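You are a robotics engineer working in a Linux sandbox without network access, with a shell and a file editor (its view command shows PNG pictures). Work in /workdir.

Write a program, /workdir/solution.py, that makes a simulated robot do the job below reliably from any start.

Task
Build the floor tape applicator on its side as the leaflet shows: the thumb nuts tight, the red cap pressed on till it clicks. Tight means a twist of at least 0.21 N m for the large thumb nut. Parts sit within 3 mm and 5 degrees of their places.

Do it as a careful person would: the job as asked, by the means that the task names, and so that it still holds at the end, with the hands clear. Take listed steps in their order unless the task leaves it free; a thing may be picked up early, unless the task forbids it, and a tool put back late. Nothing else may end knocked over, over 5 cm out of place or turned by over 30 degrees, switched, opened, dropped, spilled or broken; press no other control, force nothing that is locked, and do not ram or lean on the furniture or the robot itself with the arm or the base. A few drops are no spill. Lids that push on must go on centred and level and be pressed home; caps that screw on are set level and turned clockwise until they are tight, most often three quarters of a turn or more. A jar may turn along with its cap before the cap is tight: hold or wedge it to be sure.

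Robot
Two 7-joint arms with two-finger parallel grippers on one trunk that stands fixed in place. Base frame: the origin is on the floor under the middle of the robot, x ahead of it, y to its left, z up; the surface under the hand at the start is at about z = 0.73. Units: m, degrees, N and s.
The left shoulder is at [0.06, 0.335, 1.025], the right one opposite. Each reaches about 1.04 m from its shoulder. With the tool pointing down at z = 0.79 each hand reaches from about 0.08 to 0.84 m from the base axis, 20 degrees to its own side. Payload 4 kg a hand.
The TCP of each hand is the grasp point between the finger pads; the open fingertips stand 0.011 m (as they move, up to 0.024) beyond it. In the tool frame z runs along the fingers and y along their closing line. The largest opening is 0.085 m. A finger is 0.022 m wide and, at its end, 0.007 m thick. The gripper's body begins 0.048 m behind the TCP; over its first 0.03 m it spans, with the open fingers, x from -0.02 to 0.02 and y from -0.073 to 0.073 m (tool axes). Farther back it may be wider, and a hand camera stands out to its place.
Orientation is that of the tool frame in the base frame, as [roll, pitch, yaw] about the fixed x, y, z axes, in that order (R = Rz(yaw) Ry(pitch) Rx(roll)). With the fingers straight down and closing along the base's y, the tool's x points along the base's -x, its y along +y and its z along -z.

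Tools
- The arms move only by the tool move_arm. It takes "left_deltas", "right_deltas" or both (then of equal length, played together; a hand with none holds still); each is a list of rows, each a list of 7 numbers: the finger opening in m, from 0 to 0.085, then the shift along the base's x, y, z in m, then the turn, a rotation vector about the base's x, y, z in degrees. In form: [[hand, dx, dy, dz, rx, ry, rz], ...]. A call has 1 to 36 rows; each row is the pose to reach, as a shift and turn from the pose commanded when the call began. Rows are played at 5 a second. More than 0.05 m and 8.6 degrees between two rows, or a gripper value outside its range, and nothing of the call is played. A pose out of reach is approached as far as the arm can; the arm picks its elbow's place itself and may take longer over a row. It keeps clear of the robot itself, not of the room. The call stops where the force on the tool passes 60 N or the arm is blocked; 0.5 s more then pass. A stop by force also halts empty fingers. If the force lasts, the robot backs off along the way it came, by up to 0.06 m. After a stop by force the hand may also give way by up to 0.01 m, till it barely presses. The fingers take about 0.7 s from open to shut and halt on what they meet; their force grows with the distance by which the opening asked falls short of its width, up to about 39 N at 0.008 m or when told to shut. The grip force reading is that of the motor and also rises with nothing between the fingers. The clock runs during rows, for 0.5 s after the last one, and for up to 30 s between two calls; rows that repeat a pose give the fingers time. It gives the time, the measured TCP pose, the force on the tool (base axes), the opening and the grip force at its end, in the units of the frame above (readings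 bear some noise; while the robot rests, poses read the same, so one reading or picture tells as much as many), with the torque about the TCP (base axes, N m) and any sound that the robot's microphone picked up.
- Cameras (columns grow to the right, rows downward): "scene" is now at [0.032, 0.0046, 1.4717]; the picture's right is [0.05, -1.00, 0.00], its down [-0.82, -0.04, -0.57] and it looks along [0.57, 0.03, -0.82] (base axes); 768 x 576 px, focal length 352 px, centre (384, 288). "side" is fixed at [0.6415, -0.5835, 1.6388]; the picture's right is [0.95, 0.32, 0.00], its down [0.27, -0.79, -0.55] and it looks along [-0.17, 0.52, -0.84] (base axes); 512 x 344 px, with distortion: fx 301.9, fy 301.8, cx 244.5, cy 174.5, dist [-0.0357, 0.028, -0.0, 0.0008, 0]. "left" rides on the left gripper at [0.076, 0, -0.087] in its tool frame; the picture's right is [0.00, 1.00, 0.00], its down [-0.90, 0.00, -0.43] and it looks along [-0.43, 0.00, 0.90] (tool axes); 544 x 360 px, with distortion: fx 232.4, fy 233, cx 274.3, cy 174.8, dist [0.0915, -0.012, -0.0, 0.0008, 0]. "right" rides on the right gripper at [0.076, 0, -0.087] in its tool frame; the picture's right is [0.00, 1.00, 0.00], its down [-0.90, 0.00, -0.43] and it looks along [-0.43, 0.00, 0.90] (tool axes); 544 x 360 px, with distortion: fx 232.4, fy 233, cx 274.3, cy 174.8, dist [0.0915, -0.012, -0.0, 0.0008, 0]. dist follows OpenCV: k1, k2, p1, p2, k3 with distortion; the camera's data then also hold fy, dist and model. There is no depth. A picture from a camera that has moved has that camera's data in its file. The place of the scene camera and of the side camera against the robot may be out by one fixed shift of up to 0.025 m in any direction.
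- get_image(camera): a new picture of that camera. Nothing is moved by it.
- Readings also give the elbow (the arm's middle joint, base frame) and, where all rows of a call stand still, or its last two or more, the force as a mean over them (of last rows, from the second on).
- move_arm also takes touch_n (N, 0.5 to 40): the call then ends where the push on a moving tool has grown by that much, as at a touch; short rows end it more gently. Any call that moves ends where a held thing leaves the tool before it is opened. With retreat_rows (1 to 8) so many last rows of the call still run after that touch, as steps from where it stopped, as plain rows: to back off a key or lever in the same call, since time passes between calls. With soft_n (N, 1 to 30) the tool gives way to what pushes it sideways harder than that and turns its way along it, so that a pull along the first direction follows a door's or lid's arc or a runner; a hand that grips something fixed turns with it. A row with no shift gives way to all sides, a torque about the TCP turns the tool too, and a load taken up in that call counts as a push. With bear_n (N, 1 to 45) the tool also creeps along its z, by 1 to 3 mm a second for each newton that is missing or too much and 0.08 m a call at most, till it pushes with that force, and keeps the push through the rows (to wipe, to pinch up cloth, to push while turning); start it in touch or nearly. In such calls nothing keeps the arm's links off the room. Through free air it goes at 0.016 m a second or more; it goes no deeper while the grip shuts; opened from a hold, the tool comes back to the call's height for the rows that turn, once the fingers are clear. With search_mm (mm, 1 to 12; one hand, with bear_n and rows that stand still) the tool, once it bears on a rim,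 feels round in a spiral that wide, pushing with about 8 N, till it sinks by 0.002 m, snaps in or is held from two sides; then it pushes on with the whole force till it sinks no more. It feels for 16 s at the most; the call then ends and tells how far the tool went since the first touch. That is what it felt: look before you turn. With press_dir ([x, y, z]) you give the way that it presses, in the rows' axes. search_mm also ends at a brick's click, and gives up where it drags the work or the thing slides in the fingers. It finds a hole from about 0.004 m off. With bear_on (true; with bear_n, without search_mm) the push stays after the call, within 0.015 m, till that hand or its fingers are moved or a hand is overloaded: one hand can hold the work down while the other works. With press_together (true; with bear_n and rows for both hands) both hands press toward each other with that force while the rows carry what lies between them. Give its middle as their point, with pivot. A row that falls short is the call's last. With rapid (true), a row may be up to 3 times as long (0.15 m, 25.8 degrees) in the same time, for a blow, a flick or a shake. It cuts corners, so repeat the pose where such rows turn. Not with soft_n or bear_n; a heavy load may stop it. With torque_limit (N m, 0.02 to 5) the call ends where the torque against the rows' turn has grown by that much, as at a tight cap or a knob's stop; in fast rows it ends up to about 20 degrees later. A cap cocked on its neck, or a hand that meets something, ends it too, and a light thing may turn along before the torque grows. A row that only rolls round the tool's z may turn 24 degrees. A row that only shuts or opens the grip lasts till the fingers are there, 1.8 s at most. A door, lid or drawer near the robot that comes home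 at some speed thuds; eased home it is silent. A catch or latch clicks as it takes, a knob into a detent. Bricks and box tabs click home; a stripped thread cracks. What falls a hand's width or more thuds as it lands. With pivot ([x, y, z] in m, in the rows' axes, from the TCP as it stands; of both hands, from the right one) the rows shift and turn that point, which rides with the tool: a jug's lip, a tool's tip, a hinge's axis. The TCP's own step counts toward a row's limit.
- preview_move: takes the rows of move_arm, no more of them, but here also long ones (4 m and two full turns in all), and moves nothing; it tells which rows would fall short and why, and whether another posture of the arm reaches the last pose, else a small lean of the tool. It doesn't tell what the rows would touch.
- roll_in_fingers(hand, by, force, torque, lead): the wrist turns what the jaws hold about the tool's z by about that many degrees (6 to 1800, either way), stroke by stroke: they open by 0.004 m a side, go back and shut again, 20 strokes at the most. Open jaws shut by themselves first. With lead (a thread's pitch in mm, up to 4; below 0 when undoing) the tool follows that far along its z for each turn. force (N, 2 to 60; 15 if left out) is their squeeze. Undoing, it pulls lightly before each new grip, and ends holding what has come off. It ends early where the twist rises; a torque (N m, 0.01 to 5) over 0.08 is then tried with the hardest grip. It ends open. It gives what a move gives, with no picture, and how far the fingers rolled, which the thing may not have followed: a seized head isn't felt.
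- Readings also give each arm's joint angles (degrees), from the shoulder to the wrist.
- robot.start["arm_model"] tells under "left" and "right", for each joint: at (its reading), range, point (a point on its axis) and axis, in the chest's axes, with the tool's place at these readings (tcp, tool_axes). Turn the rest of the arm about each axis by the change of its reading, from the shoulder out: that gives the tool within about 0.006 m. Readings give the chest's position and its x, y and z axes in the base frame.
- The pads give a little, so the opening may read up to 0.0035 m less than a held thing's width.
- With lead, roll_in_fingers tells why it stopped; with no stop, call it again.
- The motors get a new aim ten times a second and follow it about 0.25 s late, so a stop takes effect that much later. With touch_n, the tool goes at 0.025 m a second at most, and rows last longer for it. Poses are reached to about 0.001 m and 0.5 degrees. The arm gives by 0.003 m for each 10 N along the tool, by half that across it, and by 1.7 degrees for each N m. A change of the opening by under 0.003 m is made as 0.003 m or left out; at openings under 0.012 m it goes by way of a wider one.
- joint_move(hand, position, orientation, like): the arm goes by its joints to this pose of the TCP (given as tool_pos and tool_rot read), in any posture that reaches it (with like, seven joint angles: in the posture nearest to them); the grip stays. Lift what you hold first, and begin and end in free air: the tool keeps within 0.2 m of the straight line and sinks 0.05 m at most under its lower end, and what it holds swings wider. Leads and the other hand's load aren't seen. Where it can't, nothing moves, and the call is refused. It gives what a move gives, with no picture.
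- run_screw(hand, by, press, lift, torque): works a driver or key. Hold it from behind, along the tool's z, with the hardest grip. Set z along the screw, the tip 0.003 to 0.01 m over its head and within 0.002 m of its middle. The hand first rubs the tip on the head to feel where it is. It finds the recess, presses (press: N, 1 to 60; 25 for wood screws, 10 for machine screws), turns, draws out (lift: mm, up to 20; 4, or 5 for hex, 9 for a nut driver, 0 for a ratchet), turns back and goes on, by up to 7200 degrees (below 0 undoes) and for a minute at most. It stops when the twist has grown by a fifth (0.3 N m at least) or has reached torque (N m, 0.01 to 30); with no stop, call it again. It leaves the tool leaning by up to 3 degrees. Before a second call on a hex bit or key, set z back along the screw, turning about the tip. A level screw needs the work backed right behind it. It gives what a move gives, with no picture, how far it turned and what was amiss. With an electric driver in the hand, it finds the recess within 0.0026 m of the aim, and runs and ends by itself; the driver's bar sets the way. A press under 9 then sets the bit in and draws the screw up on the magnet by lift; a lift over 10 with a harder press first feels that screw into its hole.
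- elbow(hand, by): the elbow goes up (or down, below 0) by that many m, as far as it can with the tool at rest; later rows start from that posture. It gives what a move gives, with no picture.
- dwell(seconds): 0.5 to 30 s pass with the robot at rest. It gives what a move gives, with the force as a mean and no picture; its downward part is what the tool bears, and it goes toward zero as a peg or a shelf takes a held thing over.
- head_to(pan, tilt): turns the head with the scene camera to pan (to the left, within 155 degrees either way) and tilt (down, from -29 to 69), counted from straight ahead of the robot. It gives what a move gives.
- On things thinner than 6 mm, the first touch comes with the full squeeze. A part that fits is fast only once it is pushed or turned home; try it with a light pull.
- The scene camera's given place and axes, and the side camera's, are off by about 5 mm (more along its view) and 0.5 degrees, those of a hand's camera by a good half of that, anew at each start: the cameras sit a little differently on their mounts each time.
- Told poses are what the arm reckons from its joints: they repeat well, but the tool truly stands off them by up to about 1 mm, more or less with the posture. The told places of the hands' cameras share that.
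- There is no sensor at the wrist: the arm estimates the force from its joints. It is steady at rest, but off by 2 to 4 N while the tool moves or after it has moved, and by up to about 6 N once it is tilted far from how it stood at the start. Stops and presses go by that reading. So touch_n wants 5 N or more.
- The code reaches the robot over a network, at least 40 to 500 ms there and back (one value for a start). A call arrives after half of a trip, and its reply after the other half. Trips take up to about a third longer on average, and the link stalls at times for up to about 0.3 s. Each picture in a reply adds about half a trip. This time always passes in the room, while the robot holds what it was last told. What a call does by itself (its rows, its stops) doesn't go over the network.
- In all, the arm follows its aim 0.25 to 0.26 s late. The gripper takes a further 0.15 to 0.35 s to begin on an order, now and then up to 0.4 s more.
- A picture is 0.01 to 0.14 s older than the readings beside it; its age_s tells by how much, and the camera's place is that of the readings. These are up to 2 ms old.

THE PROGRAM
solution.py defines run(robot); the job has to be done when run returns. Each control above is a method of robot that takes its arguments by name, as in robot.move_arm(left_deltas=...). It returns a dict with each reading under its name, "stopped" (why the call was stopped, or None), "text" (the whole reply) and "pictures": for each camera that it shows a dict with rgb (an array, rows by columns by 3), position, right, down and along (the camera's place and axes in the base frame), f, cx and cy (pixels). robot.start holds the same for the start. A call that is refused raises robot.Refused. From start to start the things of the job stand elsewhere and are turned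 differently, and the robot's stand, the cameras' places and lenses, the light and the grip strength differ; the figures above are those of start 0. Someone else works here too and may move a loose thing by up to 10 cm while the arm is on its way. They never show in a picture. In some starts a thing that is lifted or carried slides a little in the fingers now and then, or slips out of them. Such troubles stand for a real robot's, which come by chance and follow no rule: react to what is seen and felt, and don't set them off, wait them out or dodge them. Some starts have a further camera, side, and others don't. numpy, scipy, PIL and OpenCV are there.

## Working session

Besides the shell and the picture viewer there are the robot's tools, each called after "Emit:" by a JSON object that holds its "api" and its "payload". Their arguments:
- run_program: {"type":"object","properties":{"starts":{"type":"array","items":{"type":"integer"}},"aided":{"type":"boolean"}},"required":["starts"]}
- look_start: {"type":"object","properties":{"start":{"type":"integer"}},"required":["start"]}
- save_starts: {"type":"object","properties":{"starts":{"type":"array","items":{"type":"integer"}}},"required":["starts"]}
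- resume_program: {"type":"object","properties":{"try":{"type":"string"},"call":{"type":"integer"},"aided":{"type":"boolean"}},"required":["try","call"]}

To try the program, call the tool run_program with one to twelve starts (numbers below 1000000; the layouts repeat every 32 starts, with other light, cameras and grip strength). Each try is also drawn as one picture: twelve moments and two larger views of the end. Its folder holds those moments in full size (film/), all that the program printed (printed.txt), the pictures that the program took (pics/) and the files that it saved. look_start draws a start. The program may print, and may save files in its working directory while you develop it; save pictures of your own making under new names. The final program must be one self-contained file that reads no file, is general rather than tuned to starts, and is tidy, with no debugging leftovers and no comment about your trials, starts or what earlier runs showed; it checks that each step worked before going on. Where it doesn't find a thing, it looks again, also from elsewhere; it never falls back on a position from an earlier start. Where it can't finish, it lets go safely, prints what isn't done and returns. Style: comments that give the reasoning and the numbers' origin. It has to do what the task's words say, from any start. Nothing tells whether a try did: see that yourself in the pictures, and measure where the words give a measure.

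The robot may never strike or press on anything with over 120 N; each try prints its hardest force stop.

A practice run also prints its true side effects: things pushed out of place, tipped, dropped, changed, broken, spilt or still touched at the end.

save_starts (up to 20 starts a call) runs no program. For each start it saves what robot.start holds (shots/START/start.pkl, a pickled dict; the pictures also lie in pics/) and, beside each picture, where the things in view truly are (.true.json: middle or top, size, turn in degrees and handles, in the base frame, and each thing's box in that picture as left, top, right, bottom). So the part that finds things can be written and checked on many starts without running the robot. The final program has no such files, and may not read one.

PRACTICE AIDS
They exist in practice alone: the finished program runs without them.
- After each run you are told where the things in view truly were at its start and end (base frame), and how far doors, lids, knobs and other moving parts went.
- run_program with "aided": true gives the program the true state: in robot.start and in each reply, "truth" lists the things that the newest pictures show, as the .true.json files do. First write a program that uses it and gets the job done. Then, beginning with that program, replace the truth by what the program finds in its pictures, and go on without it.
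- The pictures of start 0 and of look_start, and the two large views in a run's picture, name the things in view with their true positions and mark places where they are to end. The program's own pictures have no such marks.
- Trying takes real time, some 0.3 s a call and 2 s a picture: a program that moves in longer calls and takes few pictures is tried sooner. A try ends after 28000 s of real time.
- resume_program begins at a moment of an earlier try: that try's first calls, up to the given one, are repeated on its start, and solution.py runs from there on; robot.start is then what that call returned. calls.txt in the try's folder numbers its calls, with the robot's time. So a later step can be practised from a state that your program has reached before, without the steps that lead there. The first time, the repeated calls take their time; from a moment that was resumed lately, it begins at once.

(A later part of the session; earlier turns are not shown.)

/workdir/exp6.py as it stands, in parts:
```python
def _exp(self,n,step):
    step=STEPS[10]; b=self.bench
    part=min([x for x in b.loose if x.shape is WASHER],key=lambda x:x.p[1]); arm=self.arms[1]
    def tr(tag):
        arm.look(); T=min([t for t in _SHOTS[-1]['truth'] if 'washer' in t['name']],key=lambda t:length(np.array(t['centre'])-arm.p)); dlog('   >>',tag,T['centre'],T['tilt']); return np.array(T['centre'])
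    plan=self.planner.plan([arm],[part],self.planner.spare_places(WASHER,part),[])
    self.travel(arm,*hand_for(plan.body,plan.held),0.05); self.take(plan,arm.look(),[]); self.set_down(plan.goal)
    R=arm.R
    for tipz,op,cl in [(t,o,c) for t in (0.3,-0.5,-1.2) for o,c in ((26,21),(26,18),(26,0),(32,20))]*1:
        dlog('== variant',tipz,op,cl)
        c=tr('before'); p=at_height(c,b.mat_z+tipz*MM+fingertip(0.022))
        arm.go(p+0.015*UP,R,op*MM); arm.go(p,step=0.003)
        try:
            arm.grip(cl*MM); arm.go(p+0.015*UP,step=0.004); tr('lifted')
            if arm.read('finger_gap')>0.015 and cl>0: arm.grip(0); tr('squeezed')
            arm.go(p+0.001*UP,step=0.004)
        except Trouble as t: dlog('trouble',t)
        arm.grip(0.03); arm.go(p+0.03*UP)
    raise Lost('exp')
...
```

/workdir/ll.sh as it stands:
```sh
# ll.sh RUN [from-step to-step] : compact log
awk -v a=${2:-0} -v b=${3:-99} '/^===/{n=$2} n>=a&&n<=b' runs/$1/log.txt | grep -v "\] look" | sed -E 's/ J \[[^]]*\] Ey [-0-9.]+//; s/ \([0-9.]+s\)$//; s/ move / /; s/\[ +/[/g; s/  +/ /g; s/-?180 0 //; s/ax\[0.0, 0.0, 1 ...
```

Emit:
{"api": "run_program", "payload": {"starts": [13,1], "aided": true}}

```text
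start 13: the program ran to its end; ended at 325 s after 186 calls; force stops 0; side effects: none; picture: runs/022_start13/film.png
truly, at the start (base frame, m): applicator wheel middle [0.663, 0.334, 0.748], turned -58.0 degrees; applicator wheel middle [0.666, 0.177, 0.748], turned 171.0 degrees; axle spacer middle [0.659, 0.095, 0.761], turned 162.0 degrees; pressure roller middle [0.479, -0.241, 0.777], turned 6.0 degrees; guide roller middle [0.4, -0.295, 0.777], turned 106.0 degrees; spool disc middle [0.578, -0.33, 0.75], turned -90.0 degrees; blue court tape roll middle [0.381, -0.496, 0.765], turned 1.0 degrees; spool hub middle [0.578, -0.455, 0.765], turned -90.0 degrees; applicator handle middle [0.573, 0.264, 0.777], turned -90.0 degrees; side frame middle [0.446, 0.245, 0.752], turned -90.0 degrees; steel washer middle [0.668, -0.095, 0.749], turned -90.0 degrees; steel washer middle [0.668, -0.15, 0.749], turned -90.0 degrees; steel washer middle [0.668, -0.205, 0.749], turned -90.0 degrees; large thumb nut middle [0.609, -0.143, 0.747], turned -22.0 degrees; large thumb nut middle [0.696, -0.347, 0.747], turned -146.0 degrees; large thumb nut middle [0.668, -0.401, 0.747], turned -90.0 degrees
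truly, at the end (base frame, m): applicator wheel middle [0.663, 0.334, 0.748], turned -58.0 degrees; applicator wheel middle [0.666, 0.177, 0.748], turned 171.0 degrees; axle spacer middle [0.659, 0.095, 0.761], turned 162.0 degrees; pressure roller middle [0.479, -0.241, 0.777], turned 6.0 degrees; guide roller middle [0.4, -0.295, 0.777], turned 106.0 degrees; spool disc middle [0.578, -0.33, 0.75], turned -90.0 degrees; blue court tape roll middle [0.381, -0.496, 0.765], turned 1.0 degrees; spool hub middle [0.578, -0.455, 0.765], turned -90.0 degrees; applicator handle middle [0.573, 0.264, 0.777], turned -90.0 degrees; side frame middle [0.446, 0.245, 0.752], turned -90.0 degrees; steel washer middle [0.668, -0.095, 0.749], turned -90.0 degrees; steel washer middle [0.668, -0.15, 0.749], turned -90.0 degrees; steel washer middle [0.459, -0.382, 0.741], turned -90.0 degrees; large thumb nut middle [0.609, -0.143, 0.747], turned -22.0 degrees; large thumb nut middle [0.696, -0.347, 0.747], turned -146.0 degrees; large thumb nut middle [0.668, -0.401, 0.747], turned -90.0 degrees
Stopped: exp. Not done: spool disc on S, guide roller on G, wheel on A, tape roll on S, spacer on A, spool hub on S, wheel on A, handle on H, pressure roller on P, side frame on A, washer on A, washer on P, washer on H, red cap on S, thumb nut on A, thumb nut on P, thumb nut on H

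start 1: the program ran to its end; ended at 221 s after 107 calls; force stops 0; side effects: none; picture: runs/022_start1/film.png
truly, at the start (base frame, m): applicator wheel middle [0.685, 0.322, 0.748], turned 119.0 degrees; applicator wheel middle [0.653, 0.23, 0.748], turned -90.0 degrees; axle spacer middle [0.63, -0.031, 0.761], turned -165.0 degrees; pressure roller middle [0.452, -0.315, 0.777], turned -90.0 degrees; guide roller middle [0.382, -0.141, 0.777], turned -174.0 degrees; spool disc middle [0.578, -0.33, 0.75], turned -90.0 degrees; blue court tape roll middle [0.429, -0.49, 0.765], turned -19.0 degrees; spool hub middle [0.578, -0.455, 0.765], turned -90.0 degrees; applicator handle middle [0.573, 0.264, 0.777], turned -90.0 degrees; side frame middle [0.446, 0.245, 0.752], turned -90.0 degrees; steel washer middle [0.668, -0.095, 0.749], turned -90.0 degrees; steel washer middle [0.668, -0.15, 0.749], turned -90.0 degrees; steel washer middle [0.668, -0.205, 0.749], turned -90.0 degrees; large thumb nut middle [0.608, -0.075, 0.747], turned 143.0 degrees; large thumb nut middle [0.672, -0.307, 0.747], turned 91.0 degrees; large thumb nut middle [0.694, -0.381, 0.747], turned -178.0 degrees
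truly, at the end (base frame, m): applicator wheel middle [0.685, 0.322, 0.748], turned 119.0 degrees; applicator wheel middle [0.653, 0.23, 0.748], turned -90.0 degrees; axle spacer middle [0.63, -0.031, 0.761], turned -165.0 degrees; pressure roller middle [0.452, -0.315, 0.777], turned -90.0 degrees; guide roller middle [0.353, -0.111, 0.751], turned -109.0 degrees; spool disc middle [0.533, -0.093, 0.762], turned -60.0 degrees; blue court tape roll middle [0.429, -0.49, 0.765], turned -19.0 degrees; spool hub middle [0.578, -0.455, 0.765], turned -90.0 degrees; applicator handle middle [0.573, 0.264, 0.777], turned -90.0 degrees; side frame middle [0.446, 0.245, 0.752], turned -90.0 degrees; steel washer middle [0.668, -0.095, 0.749], turned -90.0 degrees; steel washer middle [0.668, -0.15, 0.749], turned -90.0 degrees; steel washer middle [0.668, -0.205, 0.749], turned -90.0 degrees; large thumb nut middle [0.608, -0.075, 0.747], turned 143.0 degrees; large thumb nut middle [0.672, -0.307, 0.747], turned 91.0 degrees; large thumb nut middle [0.694, -0.381, 0.747], turned -178.0 degrees
guide roller on G: the right arm was stopped: stopped in row 5 (right hand): the held thing left the tool; the commanded pose is now the measured one
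guide roller on G: the guide roller isn't on its stud
guide roller on G: the right arm fell short by 15 mm and 11 degrees
guide roller on G: the right arm fell short by 15 mm and 11 degrees
guide roller on G: the right arm fell short by 15 mm and 11 degrees
guide roller on G: the right arm fell short by 15 mm and 11 degrees
guide roller on G: the right arm fell short by 15 mm and 11 degrees
guide roller on G: the right arm fell short by 15 mm and 11 degrees
guide roller on G: the right arm fell short by 15 mm and 11 degrees
guide roller on G: the right arm fell short by 15 mm and 11 degrees
guide roller on G: the right arm fell short by 15 mm and 11 degrees
guide roller on G: the right arm fell short by 15 mm and 11 degrees
Stopped: the guide roller couldn't be put on G. Not done: guide roller on G, wheel on A, tape roll on S, spacer on A, spool hub on S, wheel on A, handle on H, pressure roller on P, side frame on A, washer on A, washer on P, washer on H, red cap on S, thumb nut on A, thumb nut on P, thumb nut on H
```

```bash
cd /workdir && grep -E "== variant|>>|trouble| g 1[0-9]\.| g 2[0-2]\.| g 0\." runs/022_start13/log.txt | sed -E 's/^\[[0-9]+\] t[0-9.]+ r move \[ *[-0-9.]+ +[-0-9.]+ +([0-9.]+) *\].*F \[ *[-0-9.]+ +[-0-9.]+ +([-0-9.]+) *\] Tz [-0-9.]+ g ([0-9.]+ [0-9.]+).*/ (z\1 F\2 g\3)/' | tr -d '\n' | sed 's/== variant/\n/g; s/  */ /g' | cut -c1-330; echo; ./ll.sh 022_start1 1 1 | head -42 | cut -c1-160
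```

```text
 (z770.7 F-0.3 g21.8 19.6) (z782. F-0.6 g21.8 20.1) (z900.4 F-1. g21.8 19.4) (z900.1 F0.2 g21.8 19.7) (z791.7 F-0.7 g21.8 19.8) (z771.2 F1. g21.8 19.5) (z767.8 F-0.3 g21.8 19.8)
 0.3 26 21 >> before [0.458, -0.381, 0.741] 0 (z765.9 F1.1 g21.1 0.1) (z780.9 F-0.6 g20.7 0.2) >> lifted [0.458, -0.381, 0.741] 0 (z780.6 F-0.7 g0.0 16.2) >> squeezed [0.458, -0.381, 0.741] 0 (z767. F0.4 g0.0 9.9)
 0.3 26 18 >> before [0.457, -0.382, 0.741] 0 (z766.6 F2.7 g17.9 0.3) (z780.8 F-1. g17.9 0.0) >> lifted [0.457, -0.382, 0.741] 0 (z780.9 F-0.8 g0.0 16.0) >> squeezed [0.457, -0.382, 0.741] 0 (z766.9 F0.2 g0.0 10.1)
 0.3 26 0 >> before [0.457, -0.382, 0.741] 0 (z766.9 F3.7 g0.0 10.1) (z775.5 F-0.5 g0.0 15.9)trouble the right arm was stopped: stopped in row 3 (right hand): the held thing left the tool; the commanded pose is now the measured one
 0.3 32 20 >> before [0.457, -0.382, 0.741] 0 (z766.2 F2.6 g19.9 0.4) (z780.1 F-0.5 g19.9 0.0) >> lifted [0.457, -0.382, 0.741] 0 (z779.8 F-0.8 g0.0 16.0) >> squeezed [0.457, -0.382, 0.741] 0 (z767.1 F3.3 g0.0 10.0)
 -0.5 26 21 >> before [0.457, -0.382, 0.741] 0 (z765.5 F2. g21.1 1.1) (z779.8 F-1.3 g21.1 0.1) >> lifted [0.457, -0.382, 0.741] 0 (z779.6 F-1.6 g0.0 15.8) >> squeezed [0.457, -0.382, 0.741] 0 (z767. F4.3 g0.0 9.8)
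 -0.5 26 18 >> before [0.457, -0.382, 0.741] 0 (z766.3 F4. g18.7 1.9) (z778.3 F0.9 g17.9 0.0) >> lifted [0.457, -0.382, 0.741] 0 (z778.1 F1. g0.0 16.2) >> squeezed [0.457, -0.382, 0.741] 0 (z766.9 F5. g0.0 10.3)
 -0.5 26 0 >> before [0.457, -0.382, 0.741] 0 (z766.8 F4.8 g0.0 10.2) (z776. F-1. g0.0 16.2)trouble the right arm was stopped: stopped in row 4 (right hand): the held thing left the tool; the commanded pose is now the measured one
 -0.5 32 20 >> before [0.459, -0.382, 0.741] 0 (z765.5 F2.6 g21.1 2.1) (z779.9 F-0.5 g19.9 0.0) >> lifted [0.459, -0.382, 0.741] 0 (z779.6 F-0.5 g0.0 15.9) >> squeezed [0.459, -0.382, 0.741] 0 (z766.9 F3.6 g0.0 9.9)
 -1.2 26 21 >> before [0.459, -0.382, 0.741] 0 (z765.5 F7.4 g20.3 1.5) (z777.4 F0.3 g19.9 0.1) >> lifted [0.459, -0.382, 0.741] 0 (z777.2 F0.3 g0.0 16.2) >> squeezed [0.459, -0.382, 0.741] 0 (z767. F4.1 g0.0 10.1)
 -1.2 26 18 >> before [0.459, -0.382, 0.741] 0 (z766.3 F7.1 g17.5 0.0) (z777.1 F0.6 g17.5 0.2) >> lifted [0.459, -0.382, 0.741] 0 (z777. F0.5 g0.0 15.6) >> squeezed [0.459, -0.382, 0.741] 0 (z767.1 F5.3 g0.0 9.8)
 -1.2 26 0 >> before [0.459, -0.382, 0.741] 0 (z767.1 F1.3 g0.0 10.0)trouble the right arm was stopped: stopped in row 1 (right hand): the held thing left the tool; the commanded pose is now the measured one
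 -1.2 32 20 >> before [0.459, -0.382, 0.741] 0 (z765.7 F4.9 g20.3 0.7) (z777.2 F-1.1 g19.9 0.0) >> lifted [0.459, -0.382, 0.741] 0 (z776.9 F-1.1 g0.0 15.9) >> squeezed [0.459, -0.382, 0.741] 0 (z767.2 F4.8 g0.0 9.9)

=== 1 guide roller G call 69 t148.6
 # choose guide roller [382.9 -140.8 778.1]  right pitch 0 cost 0.25 direct True err [0.9 0.2 1.1] T0 y-174.0
[70] t151.3 r [382.8 -141. 900.1] [90] F [2.1 0.1 -1.1] Tz -0.06 g 52.1 0.1 
 # choose guide roller [382.4 -140.7 778.1]  right pitch 0 cost 0.19 direct True err [0.4 0.3 1.1] T0 y-174.0
[72] t153.7 r [382.2 -140.9 850.6] [90] F [-1. -1.3 0.2] Tz -0.04 g 33.6 0.1 
[74] t155.3 r [381.6 -140.5 843.3] [90] F [-1.1 0.7 0.3] Tz -0.05 g 33.9 0.1 
[75] t157.7 r [381.9 -140.9 814. ] [90] F [1.1 0.1 0.8] Tz -0.04 g 33.6 0.0 {'touch_n': 8} 
[76] t159.5 r [381.8 -141. 814.1] [90] F [1. -0.1 1. ] Tz -0.04 g 21.6 35.2 
[77] t161.1 r [382.2 -140.8 826.2] [90] F [2.9 1.5 0.2] Tz -0.03 g 21.6 36.2 
 # take held [0. 0. 73.3] ax[0.0, 0.0, -1.0]
[78] t163.3 r [382. -140.5 949.9] [90] F [1.5 -0.3 -0.9] Tz -0.21 g 21.6 35.4 
[79] t165.1 r [414.6 -118.9 949.3] [63] F [1.3 0.4 0.1] Tz -0.03 g 0.0 28.7 stopped in row 5 (right hand): the held thing left the tool; the comma ['heard: thud
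!!! guide roller on G: the right arm was stopped: stopped in row 5 (right hand): the held thing left the tool; the commanded pose is now the measured one
[80] t167.1 r [414.8 -118.7 949.6] [63] F [1.1 0.8 0.7] Tz -0.04 g 10.1 0.0 
 # track [438.1 0.5 741.1] -89.61 q0.79 
 # on_stud 0.14
[82] t169.4 r [436.6 -104.6 931.3] [60] F [1.4 -1. 0.3] Tz -0.03 g 85.1 0.0 
 # track [437.8 0.5 741. ] -89.55 q0.80 
 # on_stud 0.16
[84] t172.6 r [436.5 -104.8 931.5] [-4] F [0.4 1.9 0.7] Tz -0.13 g 85.1 0.1 
[85] t175.0 r [436.4 -105. 931. ] [-60] F [1. 0.3 -0.2] Tz 0.05 g 85.1 0.1 
 # track [437.7 1. 740.9] -89.68 q0.83 
 # on_stud 0.17
 # look_at_seat None
!!! guide roller on G: the guide roller isn't on its stud
[87] t178.5 r [425.3 -112.5 941.7] [14] F [1.4 0. 1.3] Tz -0.23 g 85.1 0.0 
[88] t181.1 r [414.8 -119. 951.6] [80] F [0.5 -0.2 0.6] Tz -0.12 g 85.1 0.0 
[90] t184.8 r [414.5 -118.8 951.2] [0] F [1.4 0.3 0.4] Tz -0.04 g 85.1 0.1 
[92] t188.5 r [414.6 -119.1 951.5] [-80] F [1.5 0.4 0.7] Tz -0.16 g 85.1 0.0 
 # add_found ('guide roller', 'guide roller [353.5 -110.6 752.1] ax[0.95, -0.32, -0.0]')
 # choose guide roller [353.5 -110.6 752.1] ax[0.95, -0.32, -0.0] right pitch 24 cost 3.10 direct True err [0.5 0.4 1.1] T90 y-109.0
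[94] t192.9 r [363.9 -108.8 924.3] [-155 -26 -59] F [1.2 2.3 0.5] Tz -0.2 g 52.1 0.1 
[95] t194.9 r [332.3 -103.2 907.1] [-148 -51 -51] F [0.4 2.2 0.1] Tz -0.26 g 52.1 0.1 
!!! guide roller on G: the right arm fell short by 15 mm and 11 degrees
 # choose guide roller [353.5 -110.6 752.1] ax[0.95, -0.32, -0.0] right pitch 24 cost 3.01 direct True err [0.5 0.4 1.1] T90 y-109.0
[96] t196.5 r [332.3 -103.3 907.2] [-148 -51 -51] F [0.4 2. -0.1] Tz -0.24 g 52.1 0.1 
!!! guide roller on G: the right arm fell short by 15 mm and 11 degrees
 # choose guide roller [353.5 -110.6 752.1] ax[0.95, -0.32, -0.0] right pitch 24 cost 3.01 direct True err [0.5 0.4 1.1] T90 y-109.0
[97] t198.2 r [332.3 -103.3 907.1] [-148 -51 -51] F [0.3 2. 0.1] Tz -0.24 g 52.1 0.0 
!!! guide roller on G: the right arm fell short by 15 mm and 11 degrees
 # choose guide roller [353.5 -110.6 752.1] ax[0.95, -0.32, -0.0] right pitch 24 cost 3.01 direct True err [0.5 0.4 1.1] T90 y-109.0
[98] t199.8 r [332.3 -103.3 907.2] [-148 -51 -51] F [0.4 2.1 0. ] Tz -0.25 g 52.1 0.0 
```

```bash
cd /workdir && ls && wc -l src/*.py dev.py
```

```text
ba0.py
build.sh
core1.py
dev.py
exp1.py
exp2.py
exp3.py
exp4.py
exp5.py
exp6.py
final.py
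k0.py
lc.sh
lg.sh
lib.py
lib0.py
ll.sh
meas.py
mkres.py
mont.py
pics
res.py
rl.py
runs
shots
solution.py
src
start0
stop.py
t1.py
t10.py
t11.py
t12.py
t13.py
t14.py
t15.py
t16.py
t17.py
t18.py
t19.py
t2.py
t20.py
t21.py
t22.py
t23.py
t24.py
t25.py
t26.py
t27.py
t28.py
t3.py
t4.py
t5.py
t6.py
tmp_e.py
tr.py
v
vis0.py
x.py
   73 src/a_head.py
  176 src/b_shapes.py
  188 src/c_arm.py
  269 src/d_view.py
  209 src/e_bench.py
  193 src/f_plan.py
  547 src/g_job.py
   73 dev.py
 1728 total
```

```bash
cd /workdir && cat src/a_head.py src/b_shapes.py src/c_arm.py
```

```text
"""Builds the floor tape applicator as its leaflet shows.

The hand cameras are calibrated on the base frame and survey the table. Each part is then found by fitting its shape to
the pictures, gripped where the fingers have room, measured again in the fingers above its stud, felt onto the stud and
checked in a last picture. Lengths are in metres (tables in millimetres), angles in degrees, forces in newtons.
"""
from collections import namedtuple

import cv2
import numpy as np
from scipy import ndimage
from scipy.optimize import least_squares
from scipy.spatial import cKDTree
from scipy.spatial.transform import Rotation

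MM = 0.001
EYE = np.eye(3)
UP = EYE[2]
DOWN = np.diag([-1.0, 1.0, -1.0])  # tool axes with the fingers down and the camera toward the robot: yaw 0


class Trouble(Exception):
    """Something went otherwise than planned; the step is begun again from a fresh look."""


class Lost(Exception):
    """The job can't go on."""


def turn(vector):
    return Rotation.from_rotvec(vector, degrees=True).as_matrix()


def turn_vector(matrix):
    return Rotation.from_matrix(matrix).as_rotvec(degrees=True)


def spin(angle):
    return turn(angle * UP)


def length(v):
    return np.linalg.norm(v, axis=-1)


def unit(v):
    return v / np.maximum(length(v), 1e-12)[..., None]


def heading(v):
    return np.degrees(np.arctan2(v[1], v[0]))


def angle_between(a, b):
    return np.degrees(np.arctan2(length(np.cross(a, b)), a @ b))


def swing(a, b):
    """The rotation vector of the shortest turn from direction a to direction b."""
    return unit(np.cross(a, b)) * angle_between(a, b)


def ramp(value, low, high):
    return np.clip((value - low) / (high - low), 0, 1)


def at_height(p, z):
    return np.array([p[0], p[1], z])


def grid(*axes):
    return np.stack(np.meshgrid(*axes, indexing="ij"), -1)


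# ----------------------------------------------------------------------------------------------------------------------
# Shapes
# ----------------------------------------------------------------------------------------------------------------------

# A prism from z0 to z1 over all that lies within r of the line a-b: a cylinder if a = b, else a bar with round ends.
Solid = namedtuple("Solid", "colour r z0 z1 a b axes")


def solid(colour, r, z0, z1, a=(0, 0), b=None, axes=EYE):
    return Solid(colour, r * MM, z0 * MM, z1 * MM, np.array(a) * MM, np.array(a if b is None else b) * MM, axes)


def nearest_on(p, a, b):
    """The point of the line piece a-b that is nearest to p."""
    d = b - a
    return a + np.clip(((p - a) * d).sum(-1) / ((d * d).sum(-1) + 1e-12), 0, 1)[..., None] * d


def inside(solids, points):
    found = np.zeros(points.shape[:-1], bool)
    for s in solids:
        q = points @ s.axes
        found |= (length(q[..., :2] - nearest_on(q[..., :2], s.a, s.b)) < s.r) & (q[..., 2] > s.z0) & (q[..., 2] < s.z1)
    return found


def outline(s, r, step):
    """Points round a solid's centre line at the distance r, with their outward normals."""
    count = int(np.clip(2 * np.pi * r / step, 12 if r > 0.003 else 6, 48))
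    angles = np.arange(count) * 2 * np.pi / count
    normals = np.column_stack([np.cos(angles), np.sin(angles)])
    points = np.where((normals @ (s.b - s.a) > 0)[:, None], s.b, s.a) + r * normals
    along = np.linspace(s.a, s.b, int(length(s.b - s.a) / step) + 2)[1:-1]
    across = np.tile(unit(s.b - s.a)[::-1] * [1, -1], (len(along), 1))
    points = np.vstack([points, along + r * across, along - r * across])
    return np.pad(points, ((0, 0), (0, 1))), np.pad(np.vstack([normals, across, -across]), ((0, 0), (0, 1)))


class Shape:
    """A union of solids. A solid that lies within an earlier one marks a bore or a ring of another colour on its ends.

    skin: points on the surface with normals and colours. rims: points on the solids' end edges, with the normals of
    the wall and of the end face that meet there and the wall's height.
    """

    def __init__(self, name, *solids, step=4.0):
        self.name, self.solids = name, solids
        step *= MM
        hair = 0.2 * MM
        skin, rims = [], []
        for i, s in enumerate(solids):
            others = solids[:i] + solids[i + 1:]
            points, normals = outline(s, s.r, step)
            layers = int((s.z1 - s.z0) / step) + 1
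            patches = [(points + (s.z0 + (k + 0.5) * (s.z1 - s.z0) / layers) * UP, normals) for k in range(layers)]
            for z, side in ((s.z0, -UP), (s.z1, UP)):
                for r in np.arange(s.r - min(step, s.r) / 2, 0, -step * 0.8):
                    ring = outline(s, r, step)[0] + z * UP
                    patches.append((ring, np.tile(side, (len(ring), 1))))
                rim, wall, face = (points + z * UP) @ s.axes.T, normals @ s.axes.T, s.axes @ side
                beside = rim + hair * (wall - face)
                seen = ~inside(others, rim + hair * (face - wall)) & ~inside([o for o in others if o.colour == s.colour], beside)
                rims.append(np.column_stack([rim, wall, np.tile(face, (len(rim), 1)),
                                             ~inside(others, beside) * (s.z1 - s.z0), np.full(len(rim), i)])[seen])
            for points, normals in patches:
                points, normals = points @ s.axes.T, normals @ s.axes.T
                seen = ~inside(others, points + hair * normals) & ~inside(solids[i + 1:], points - hair * normals)
                skin.append(np.column_stack([points, normals, np.full(len(points), i)])[seen])
        self.skin, self.rims = np.vstack(skin), np.vstack(rims)
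        self.colours = np.array([s.colour for s in solids])
        self.hulls = [np.vstack([outline(s, s.r + MM, 0.008)[0] + z * UP for z in (s.z0, s.z1)]) @ s.axes.T for s in solids]
        low, high = self.rims[:, :3].min(0), self.rims[:, :3].max(0)
        self.middle, self.reach, self.height = (low + high) / 2, length(high - low) / 2, high[2]


class Body:
    """A shape at a place: p is the origin of its solids and R its axes."""

    def __init__(self, shape, p, R=EYE):
        self.shape, self.p, self.R = shape, np.array(p, float), R
        self.axis = R[:, 2]
        self.middle = self.p + R @ shape.middle

    def point(self, local):
        return self.p + np.asarray(local) @ self.R.T

    def local(self, points):
        return (points - self.p) @ self.R

    def carry(self, body):
        """A body that is given in this one's axes, as it stands in the room."""
        return Body(body.shape, self.point(body.p), self.R @ body.R)

    def moved(self, shift, rotation=EYE, about=None):
        about = self.middle if about is None else about
        return Body(self.shape, about + shift + rotation @ (self.p - about), rotation @ self.R)

    def surface(self):
        return self.point(np.vstack([self.shape.skin[:, :3], self.shape.rims[:, :3]]))

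    def lit(self, colour):
        """Which of the skin's points face up and have this colour."""
        skin = self.shape.skin
        return (skin[:, 3:6] @ self.R[2] > 0.5) & (self.shape.colours[skin[:, 6].astype(int)] == colour)

    def hides(self, points, eye, margin=-0.4 * MM):
        """Which points this body covers from the eye. It is taken a little thinner so as not to hide its own skin."""
        hidden = np.zeros(len(points), bool)
        near = length(nearest_on(self.middle, points, eye) - self.middle) < self.shape.reach + abs(margin)
        for s in self.shape.solids if near.any() else ():
            axes = self.R @ s.axes
            start, way = (points[near] - self.p) @ axes, (eye - points[near]) @ axes
            t = (np.array([s.z0 - margin, s.z1 + margin]) - start[:, 2:]) / (way[:, 2:] + 1e-12)
            t0, t1 = np.clip(t.min(1), 0, 1), np.clip(t.max(1), 0, 1)
            q0, q1 = start[:, :2] + t0[:, None] * way[:, :2], start[:, :2] + t1[:, None] * way[:, :2]
            q = nearest_on(nearest_on((q0 + q1) / 2, s.a, s.b), q0, q1)
            hidden[near] |= (t1 > t0) & (length(q - nearest_on(q, s.a, s.b)) < s.r + margin)
        return hidden

    def edges(self, eye):
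        """The edges that face the eye: points, directions, outward normals, the seen width of the wall beside a crease
        (infinite where the edge has none beside it) and the solid's number."""
        rims = self.shape.rims
        points, wall, face = self.point(rims[:, :3]), rims[:, 3:6] @ self.R.T, rims[:, 6:9] @ self.R.T
        sight = unit(eye - points)
        wall_seen, face_seen = (sight * wall).sum(1), (sight * face).sum(1)
        crease = (wall_seen > 0) & (face_seen > 0) & (rims[:, 9] > 0)
        outward = np.where((face_seen > 0)[:, None], wall, wall + face)
        rows = [np.column_stack([points, np.cross(wall, face), outward, np.where(crease, rims[:, 9] * wall_seen, np.inf),
                                 rims[:, 10]])[(face_seen > 0) | ((wall_seen > 0) & (rims[:, 9] > 0))]]
        for i, s in enumerate(self.shape.solids):
            axes = self.R @ s.axes
            heights = np.linspace(s.z0, s.z1, int((s.z1 - s.z0) / 0.004) + 2)[1:-1]
            for end in (s.a, s.b)[:1 + any(s.a != s.b)]:
                to_eye = ((eye - self.p) @ axes)[:2] - end
                spread = np.degrees(np.arccos(min(s.r / (length(to_eye) + 1e-9), 1)))
                for normal in (spin(heading(to_eye) + side * spread)[:, 0] for side in (-1, 1) if spread > 0):
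                    line = self.p + (np.append(end, 0) + s.r * normal + heights[:, None] * UP) @ axes.T
                    rows.append(np.column_stack([line, np.tile([*axes[:, 2], *axes @ normal, np.inf, i], (len(line), 1))]))
        rows = np.vstack(rows)
        return rows[~self.hides(rows[:, :3], eye)]


# The kit's sizes, measured in calibrated close-ups. Each part's origin is on its bore's axis at its underside.
# Studs: place on the base frame and top above the mat. A takes the wheels, G the guide roller, P the pressure roller,
# S the spool, H and the short pin L the handle. Both frames are bars of radius 14 mm from stud to stud.
STUDS = {"A": (0, 0, 112), "G": (105, -2.3, 97), "P": (180, -4, 112), "S": (95, 95, 106), "H": (-10, 100, 112),
         "L": (-32.6, 122.6, 31)}
BORE = 4.5


def bars(thickness, *pairs):
    return [solid("orange", 14.2, 0, thickness, STUDS[a][:2], STUDS[b][:2]) for a, b in pairs]


BASE = Shape("base frame", *bars(12, "AP", "PS", "SH", "HA", "HL"), step=5)
FRAME = Shape("side frame", *bars(8, "AP", "PS", "SH", "HA"), step=5)
STUD_SHAPES = {k: Shape("stud " + k, solid(None, 4, 12, top, (u, v))) for k, (u, v, top) in STUDS.items()}
DISC = Shape("spool disc", solid("dark", 45, 0, 4), solid("dark", 10.5, 4, 20), solid("hole", BORE, 0, 20), step=5)
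GUIDE = Shape("guide roller", solid("white", 11, 0, 74), solid("hole", BORE, 0, 74))
WHEEL = Shape("wheel", solid("dark", 29, 3, 13), solid("white", 21, 0, 16), solid(None, BORE, 0, 16))
TAPE = Shape("tape roll", solid("blue", 56, 0, 50), solid(None, 40.5, 0, 50), step=6)  # its card core's bore is 76 mm
SPACER = Shape("spacer", solid("steel", 9, 0, 42), solid("hole", BORE, 0, 42), step=3)
HUB = Shape("spool hub", solid("yellow", 37, 0, 30), solid("yellow", 45, 30, 34), solid("yellow", 11.3, 34, 49),
            solid(None, BORE, 0, 49), step=5)
PRESSURE = Shape("pressure roller", solid("green", 25, 11, 63), solid("steel", 12, 0, 74), solid("hole", BORE, 0, 74))
WASHER = Shape("washer", solid("steel", 11, 0, 2), solid(None, BORE, 0, 2), step=2.5)
NUT = Shape("thumb nut", solid("dark", 14.5, 2, 14), solid("brass", 6.2, 0, 14), solid(None, 4.05, 0, 14), step=2.5)
CAP = Shape("red cap", solid("red", 10, 0, 17), solid("hole", 4, 0, 12), step=3)
# The handle's x runs from its hole for H through its hole for L and on along the grip, which is 37 mm above the foot.
ALONG_X = np.array([[0.0, 0, 1], [1, 0, 0], [0, 1, 0]])
HANDLE = Shape("handle", solid("dark", 14, 0, 74, (0, 0), (32, 0)), solid("dark", 11, 44, 54, (0, 37), axes=ALONG_X),
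               solid("dark", 16.3, 54, 157, (0, 37), axes=ALONG_X), solid("hole", BORE, 0, 74),
               solid("hole", BORE, 0, 74, (32, 0)))


# ----------------------------------------------------------------------------------------------------------------------
# The arms
# ----------------------------------------------------------------------------------------------------------------------

FULL_OPEN = 0.085
UPPER_ARM, FOREARM, HAND = 0.4208, 0.3143, 0.3095  # shoulder to elbow to wrist to TCP, from the robot's arm model


def fingertip(opening):
    """How far the fingertips stand beyond the TCP: the fingers swing on 57 mm links, from 11 mm open to 24 mm shut."""
    return np.sqrt(0.05715 ** 2 - (opening / 2 - 0.0055) ** 2) - 0.0326


def gripper_boxes(opening):
    """The hand as boxes (lowest and highest corner) in tool axes, with y mirrored onto its positive side."""
    g, t = opening / 2 / MM, fingertip(opening) / MM
    return MM * np.array([
        [[-11, g, t - 37], [11, g + 7, t]],                    # pad
        [[-11, g, t - 42], [11, g + 13, t - 6]],               # finger
        [[-19.5, g, t - 45], [19.5, g + 23, t - 40]],          # knuckle
        [[-19.5, g, t - 56], [19.5, g + 31, t - 45]],
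        [[-19.5, g * 0.6, t - 66], [19.5, min(g + 40, 73), t - 56]],
        [[-20, 0, -100], [20, 73, -48]],                       # palm and links
        [[-40, 0, -350], [40, 42, -95]],                       # body and wrist
        [[40, 0, -118], [100, 20, -82]],                       # camera
        [[38, 0, -175], [78, 46, -118]]])                      # its housing


def clearance(points, p, R, opening):
    """The least distance between the hand and the points; below zero where one lies inside it."""
    q = (points - p) @ R
    q[:, 1] = abs(q[:, 1])
    boxes = gripper_boxes(opening)
    out = np.maximum(boxes[:, :1] - q, q - boxes[:, 1:])
    return (length(np.maximum(out, 0)) + np.minimum(out.max(-1), 0)).min(initial=1.0)


def yaw_and_lean(R):
    lean = swing(UP, -R[:, 2])
    return heading((turn(-lean) @ R @ DOWN)[:, 0]), lean


def tool_axes(yaw, pitch=0.0):
    """Fingers down at this yaw, then pitched about their closing line; a positive pitch lowers the camera."""
    return spin(yaw) @ DOWN @ turn([0, -pitch, 0])


class Arm:
    """One arm. p, R and opening are what it was last told; yaw counts on through whole turns like the last joint."""

    def __init__(self, robot, name):
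        self.robot, self.name, self.side = robot, name, 1 if name == "left" else -1
        self.shoulder = np.array([0.06, 0.33 * self.side, 1.025])
        self.camera = Camera()
        self.reply, self.opening, self.yaw = robot.start, FULL_OPEN, 0.0
        self.assume(*self.measured())
        self.parked = False

    def read(self, key):
        return np.array(self.reply[f"{self.name}_{key}"])

    def measured(self):
        return self.read("tool_pos"), Rotation.from_euler("xyz", self.read("tool_rot"), degrees=True).as_matrix()

    def assume(self, p, R):
        self.p, self.R = p, R
        self.yaw += (yaw_and_lean(R)[0] - self.yaw + 180) % 360 - 180

    def joints(self, p, R):
        """The joint angles for a pose with the elbow on top, and the distance from shoulder to wrist."""
        wrist = p - HAND * R[:, 2] - self.shoulder
        d = length(wrist)
        elbow = np.arccos(np.clip((d * d - UPPER_ARM ** 2 - FOREARM ** 2) / (2 * UPPER_ARM * FOREARM), -1, 1))
        lift = np.arccos(wrist[2] / d) - np.arctan2(FOREARM * np.sin(elbow), UPPER_ARM + FOREARM * np.cos(elbow))
        lift, elbow = np.degrees([lift, elbow])
        rest = (spin(heading(wrist)) @ turn([0, lift + elbow, 0])).T @ R @ np.diag([-1.0, -1.0, 1.0])
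        q5, q6, q7 = heading(rest[:, 2]), angle_between(rest[:, 2], UP), heading(rest[2] * [-1, 1, 1])
        return np.array([-self.side * heading(wrist), lift, 0, elbow, self.side * q5, q6, self.side * q7]), d

    def strain(self, p, R):
        """0 for an easy pose, 1 at the edge of what the arm does well: the stretched arm spans 0.735 m, the elbow
        stops at 145 degrees, the wrist at 117 and the last joint at 175."""
        q, d = self.joints(p, R)
        return max(0.0, (d - 0.67) / 0.05, (q[3] - 125) / 12, (q[5] - 95) / 15, (25 - q[5]) / 15,
                   (abs(q[4]) - 80) / 30, (abs(q[6]) - 115) / 35)

    def within_reach(self, p, R):
        """The pose, drawn toward the shoulder as far as the arm's length asks."""
        while self.joints(p, R)[1] > 0.70:
            p = p + 0.005 * unit(at_height(self.shoulder - p, 0))
        return p, R

    def middle_yaw(self, p):
        """The yaw at which the last joint is in the middle of its range: the camera faces away from the shoulder."""
        return heading(p - self.shoulder) + 180

    def call(self, tool, **arguments):
        try:
            self.reply = getattr(self.robot, tool)(**arguments)
        except self.robot.Refused as refusal:
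            raise Trouble(f"{tool} was refused: {refusal}") from None
        return self.reply["stopped"]

    def send(self, poses, **guards):
        """Plays (p, R) rows. Returns whether a touch or twist that the guards ask for ended them."""
        rows = [[float(x) for x in (self.opening, *(p - self.p), *turn_vector(R @ self.R.T))] for p, R in poses]
        stopped = self.call("move_arm", **{self.name + "_deltas": rows}, **guards)
        self.parked = False
        p, R = self.measured()
        # Readings scatter by 0.3 mm and 0.15 degrees, so the told pose is kept as long as they agree with it.
        off, askew = length(p - poses[-1][0]), length(turn_vector(R @ poses[-1][1].T))
        for pose in poses if not stopped else ():
            self.assume(*pose)
        if stopped or off > 0.0013 or askew > 0.9 or "bear_n" in guards:
            self.assume(p, R)
        if stopped:
            self.yaw = self.unwound(p, R)
        if stopped and (not guards or "left the tool" in stopped):
            raise Trouble(f"the {self.name} arm was stopped: {stopped}")
        if not stopped and not guards and (off > 0.006 or askew > 3):
            raise Trouble(f"the {self.name} arm fell short by {off / MM:.0f} mm and {askew:.0f} degrees")
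        return bool(stopped)

    def unwound(self, p, R):
        """The yaw of a pose, counted within the last joint's range."""
        middle = self.middle_yaw(p)
        return middle + (yaw_and_lean(R)[0] - middle + 180) % 360 - 180

    def way(self, p, R, step=0.045):
        """Rows along the straight way to a pose, with a gentle start and end."""
        yaw, lean, lean0 = self.unwound(p, R), yaw_and_lean(R)[1], yaw_and_lean(self.R)[1]
        rows = max(length(p - self.p) / step, (abs(yaw - self.yaw) + length(lean - lean0)) / 8.3)
        count = int(np.ceil(rows)) + (2 if rows > 1 and step > 0.005 else 0)
        k = np.arange(max(count, 1))
        share = np.cumsum(np.minimum(np.minimum(k + 1, len(k) - k) / 3, 1) if step > 0.005 else np.ones(len(k)))
        return [(self.p + s * (p - self.p), turn(lean0 + s * (lean - lean0)) @ tool_axes(self.yaw + s * (yaw - self.yaw)))
                for s in share / share[-1]]

    def go(self, p, R=None, opening=None, step=0.045, **guards):
        """Goes straight to a pose. Returns whether a guard ended the move."""
        self.opening = self.opening if opening is None else opening
        turning = R is not None and length(turn_vector(R @ self.R.T)) > 20
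        rows = self.way(np.array(p, float), self.R if R is None else R, step)
        # The elbow sinks sideways as the hand turns, and a wall may stand beside it: long turns go in pieces.
        for piece in np.array_split(np.arange(len(rows)), -(-len(rows) // (15 if turning else 36))):
            if self.send([rows[i] for i in piece], **guards):
                return True
            if turning:
                self.raise_elbow()
        return False

    def raise_elbow(self):
        swivel = self.read("joint angles")[2]
        if abs(swivel) > 45 or (swivel < -28 and self.side * self.read("elbow")[1] > 0.40):
            self.call("elbow", hand=self.name, by=0.3)
            self.assume(*self.measured())

    def grip(self, opening):
        """Opens or shuts the fingers and returns their gap."""
        self.opening = opening
        self.send([(self.p, self.R)] * 2)
        return float(self.read("finger_gap"))

    def look(self):
        picture = self.robot.get_image(camera=self.name)["pictures"][self.name]
        return View(picture, self.camera, (self.p, self.R, float(self.read("finger_gap"))))

    def rest_pose(self):
        """Drawn back in front of its own shoulder, clear of the other arm's work and of the head camera's view."""
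        return np.array([0.30, 0.38 * self.side, 1.0]), tool_axes(90 * self.side)

    def unfold(self):
        """Goes to rest by the joints, into the posture with the elbow on top, whichever posture the arm is in."""
        p, R = self.rest_pose()
        for goal in (p, p + [0.1, -0.08 * self.side, 0.05], at_height(self.p, 1.05)):
            try:
                self.call("joint_move", hand=self.name, position=goal.tolist(), like=self.joints(goal, R)[0].tolist(),
                          orientation=Rotation.from_matrix(R).as_euler("xyz", degrees=True).tolist())
            except Trouble:
                continue
            self.assume(*self.measured())
            self.yaw = self.unwound(self.p, self.R)
            if abs(self.read("joint angles") - self.joints(self.p, self.R)[0]).max() < 30:
                break
        self.go(p, R)
        self.parked = True
```

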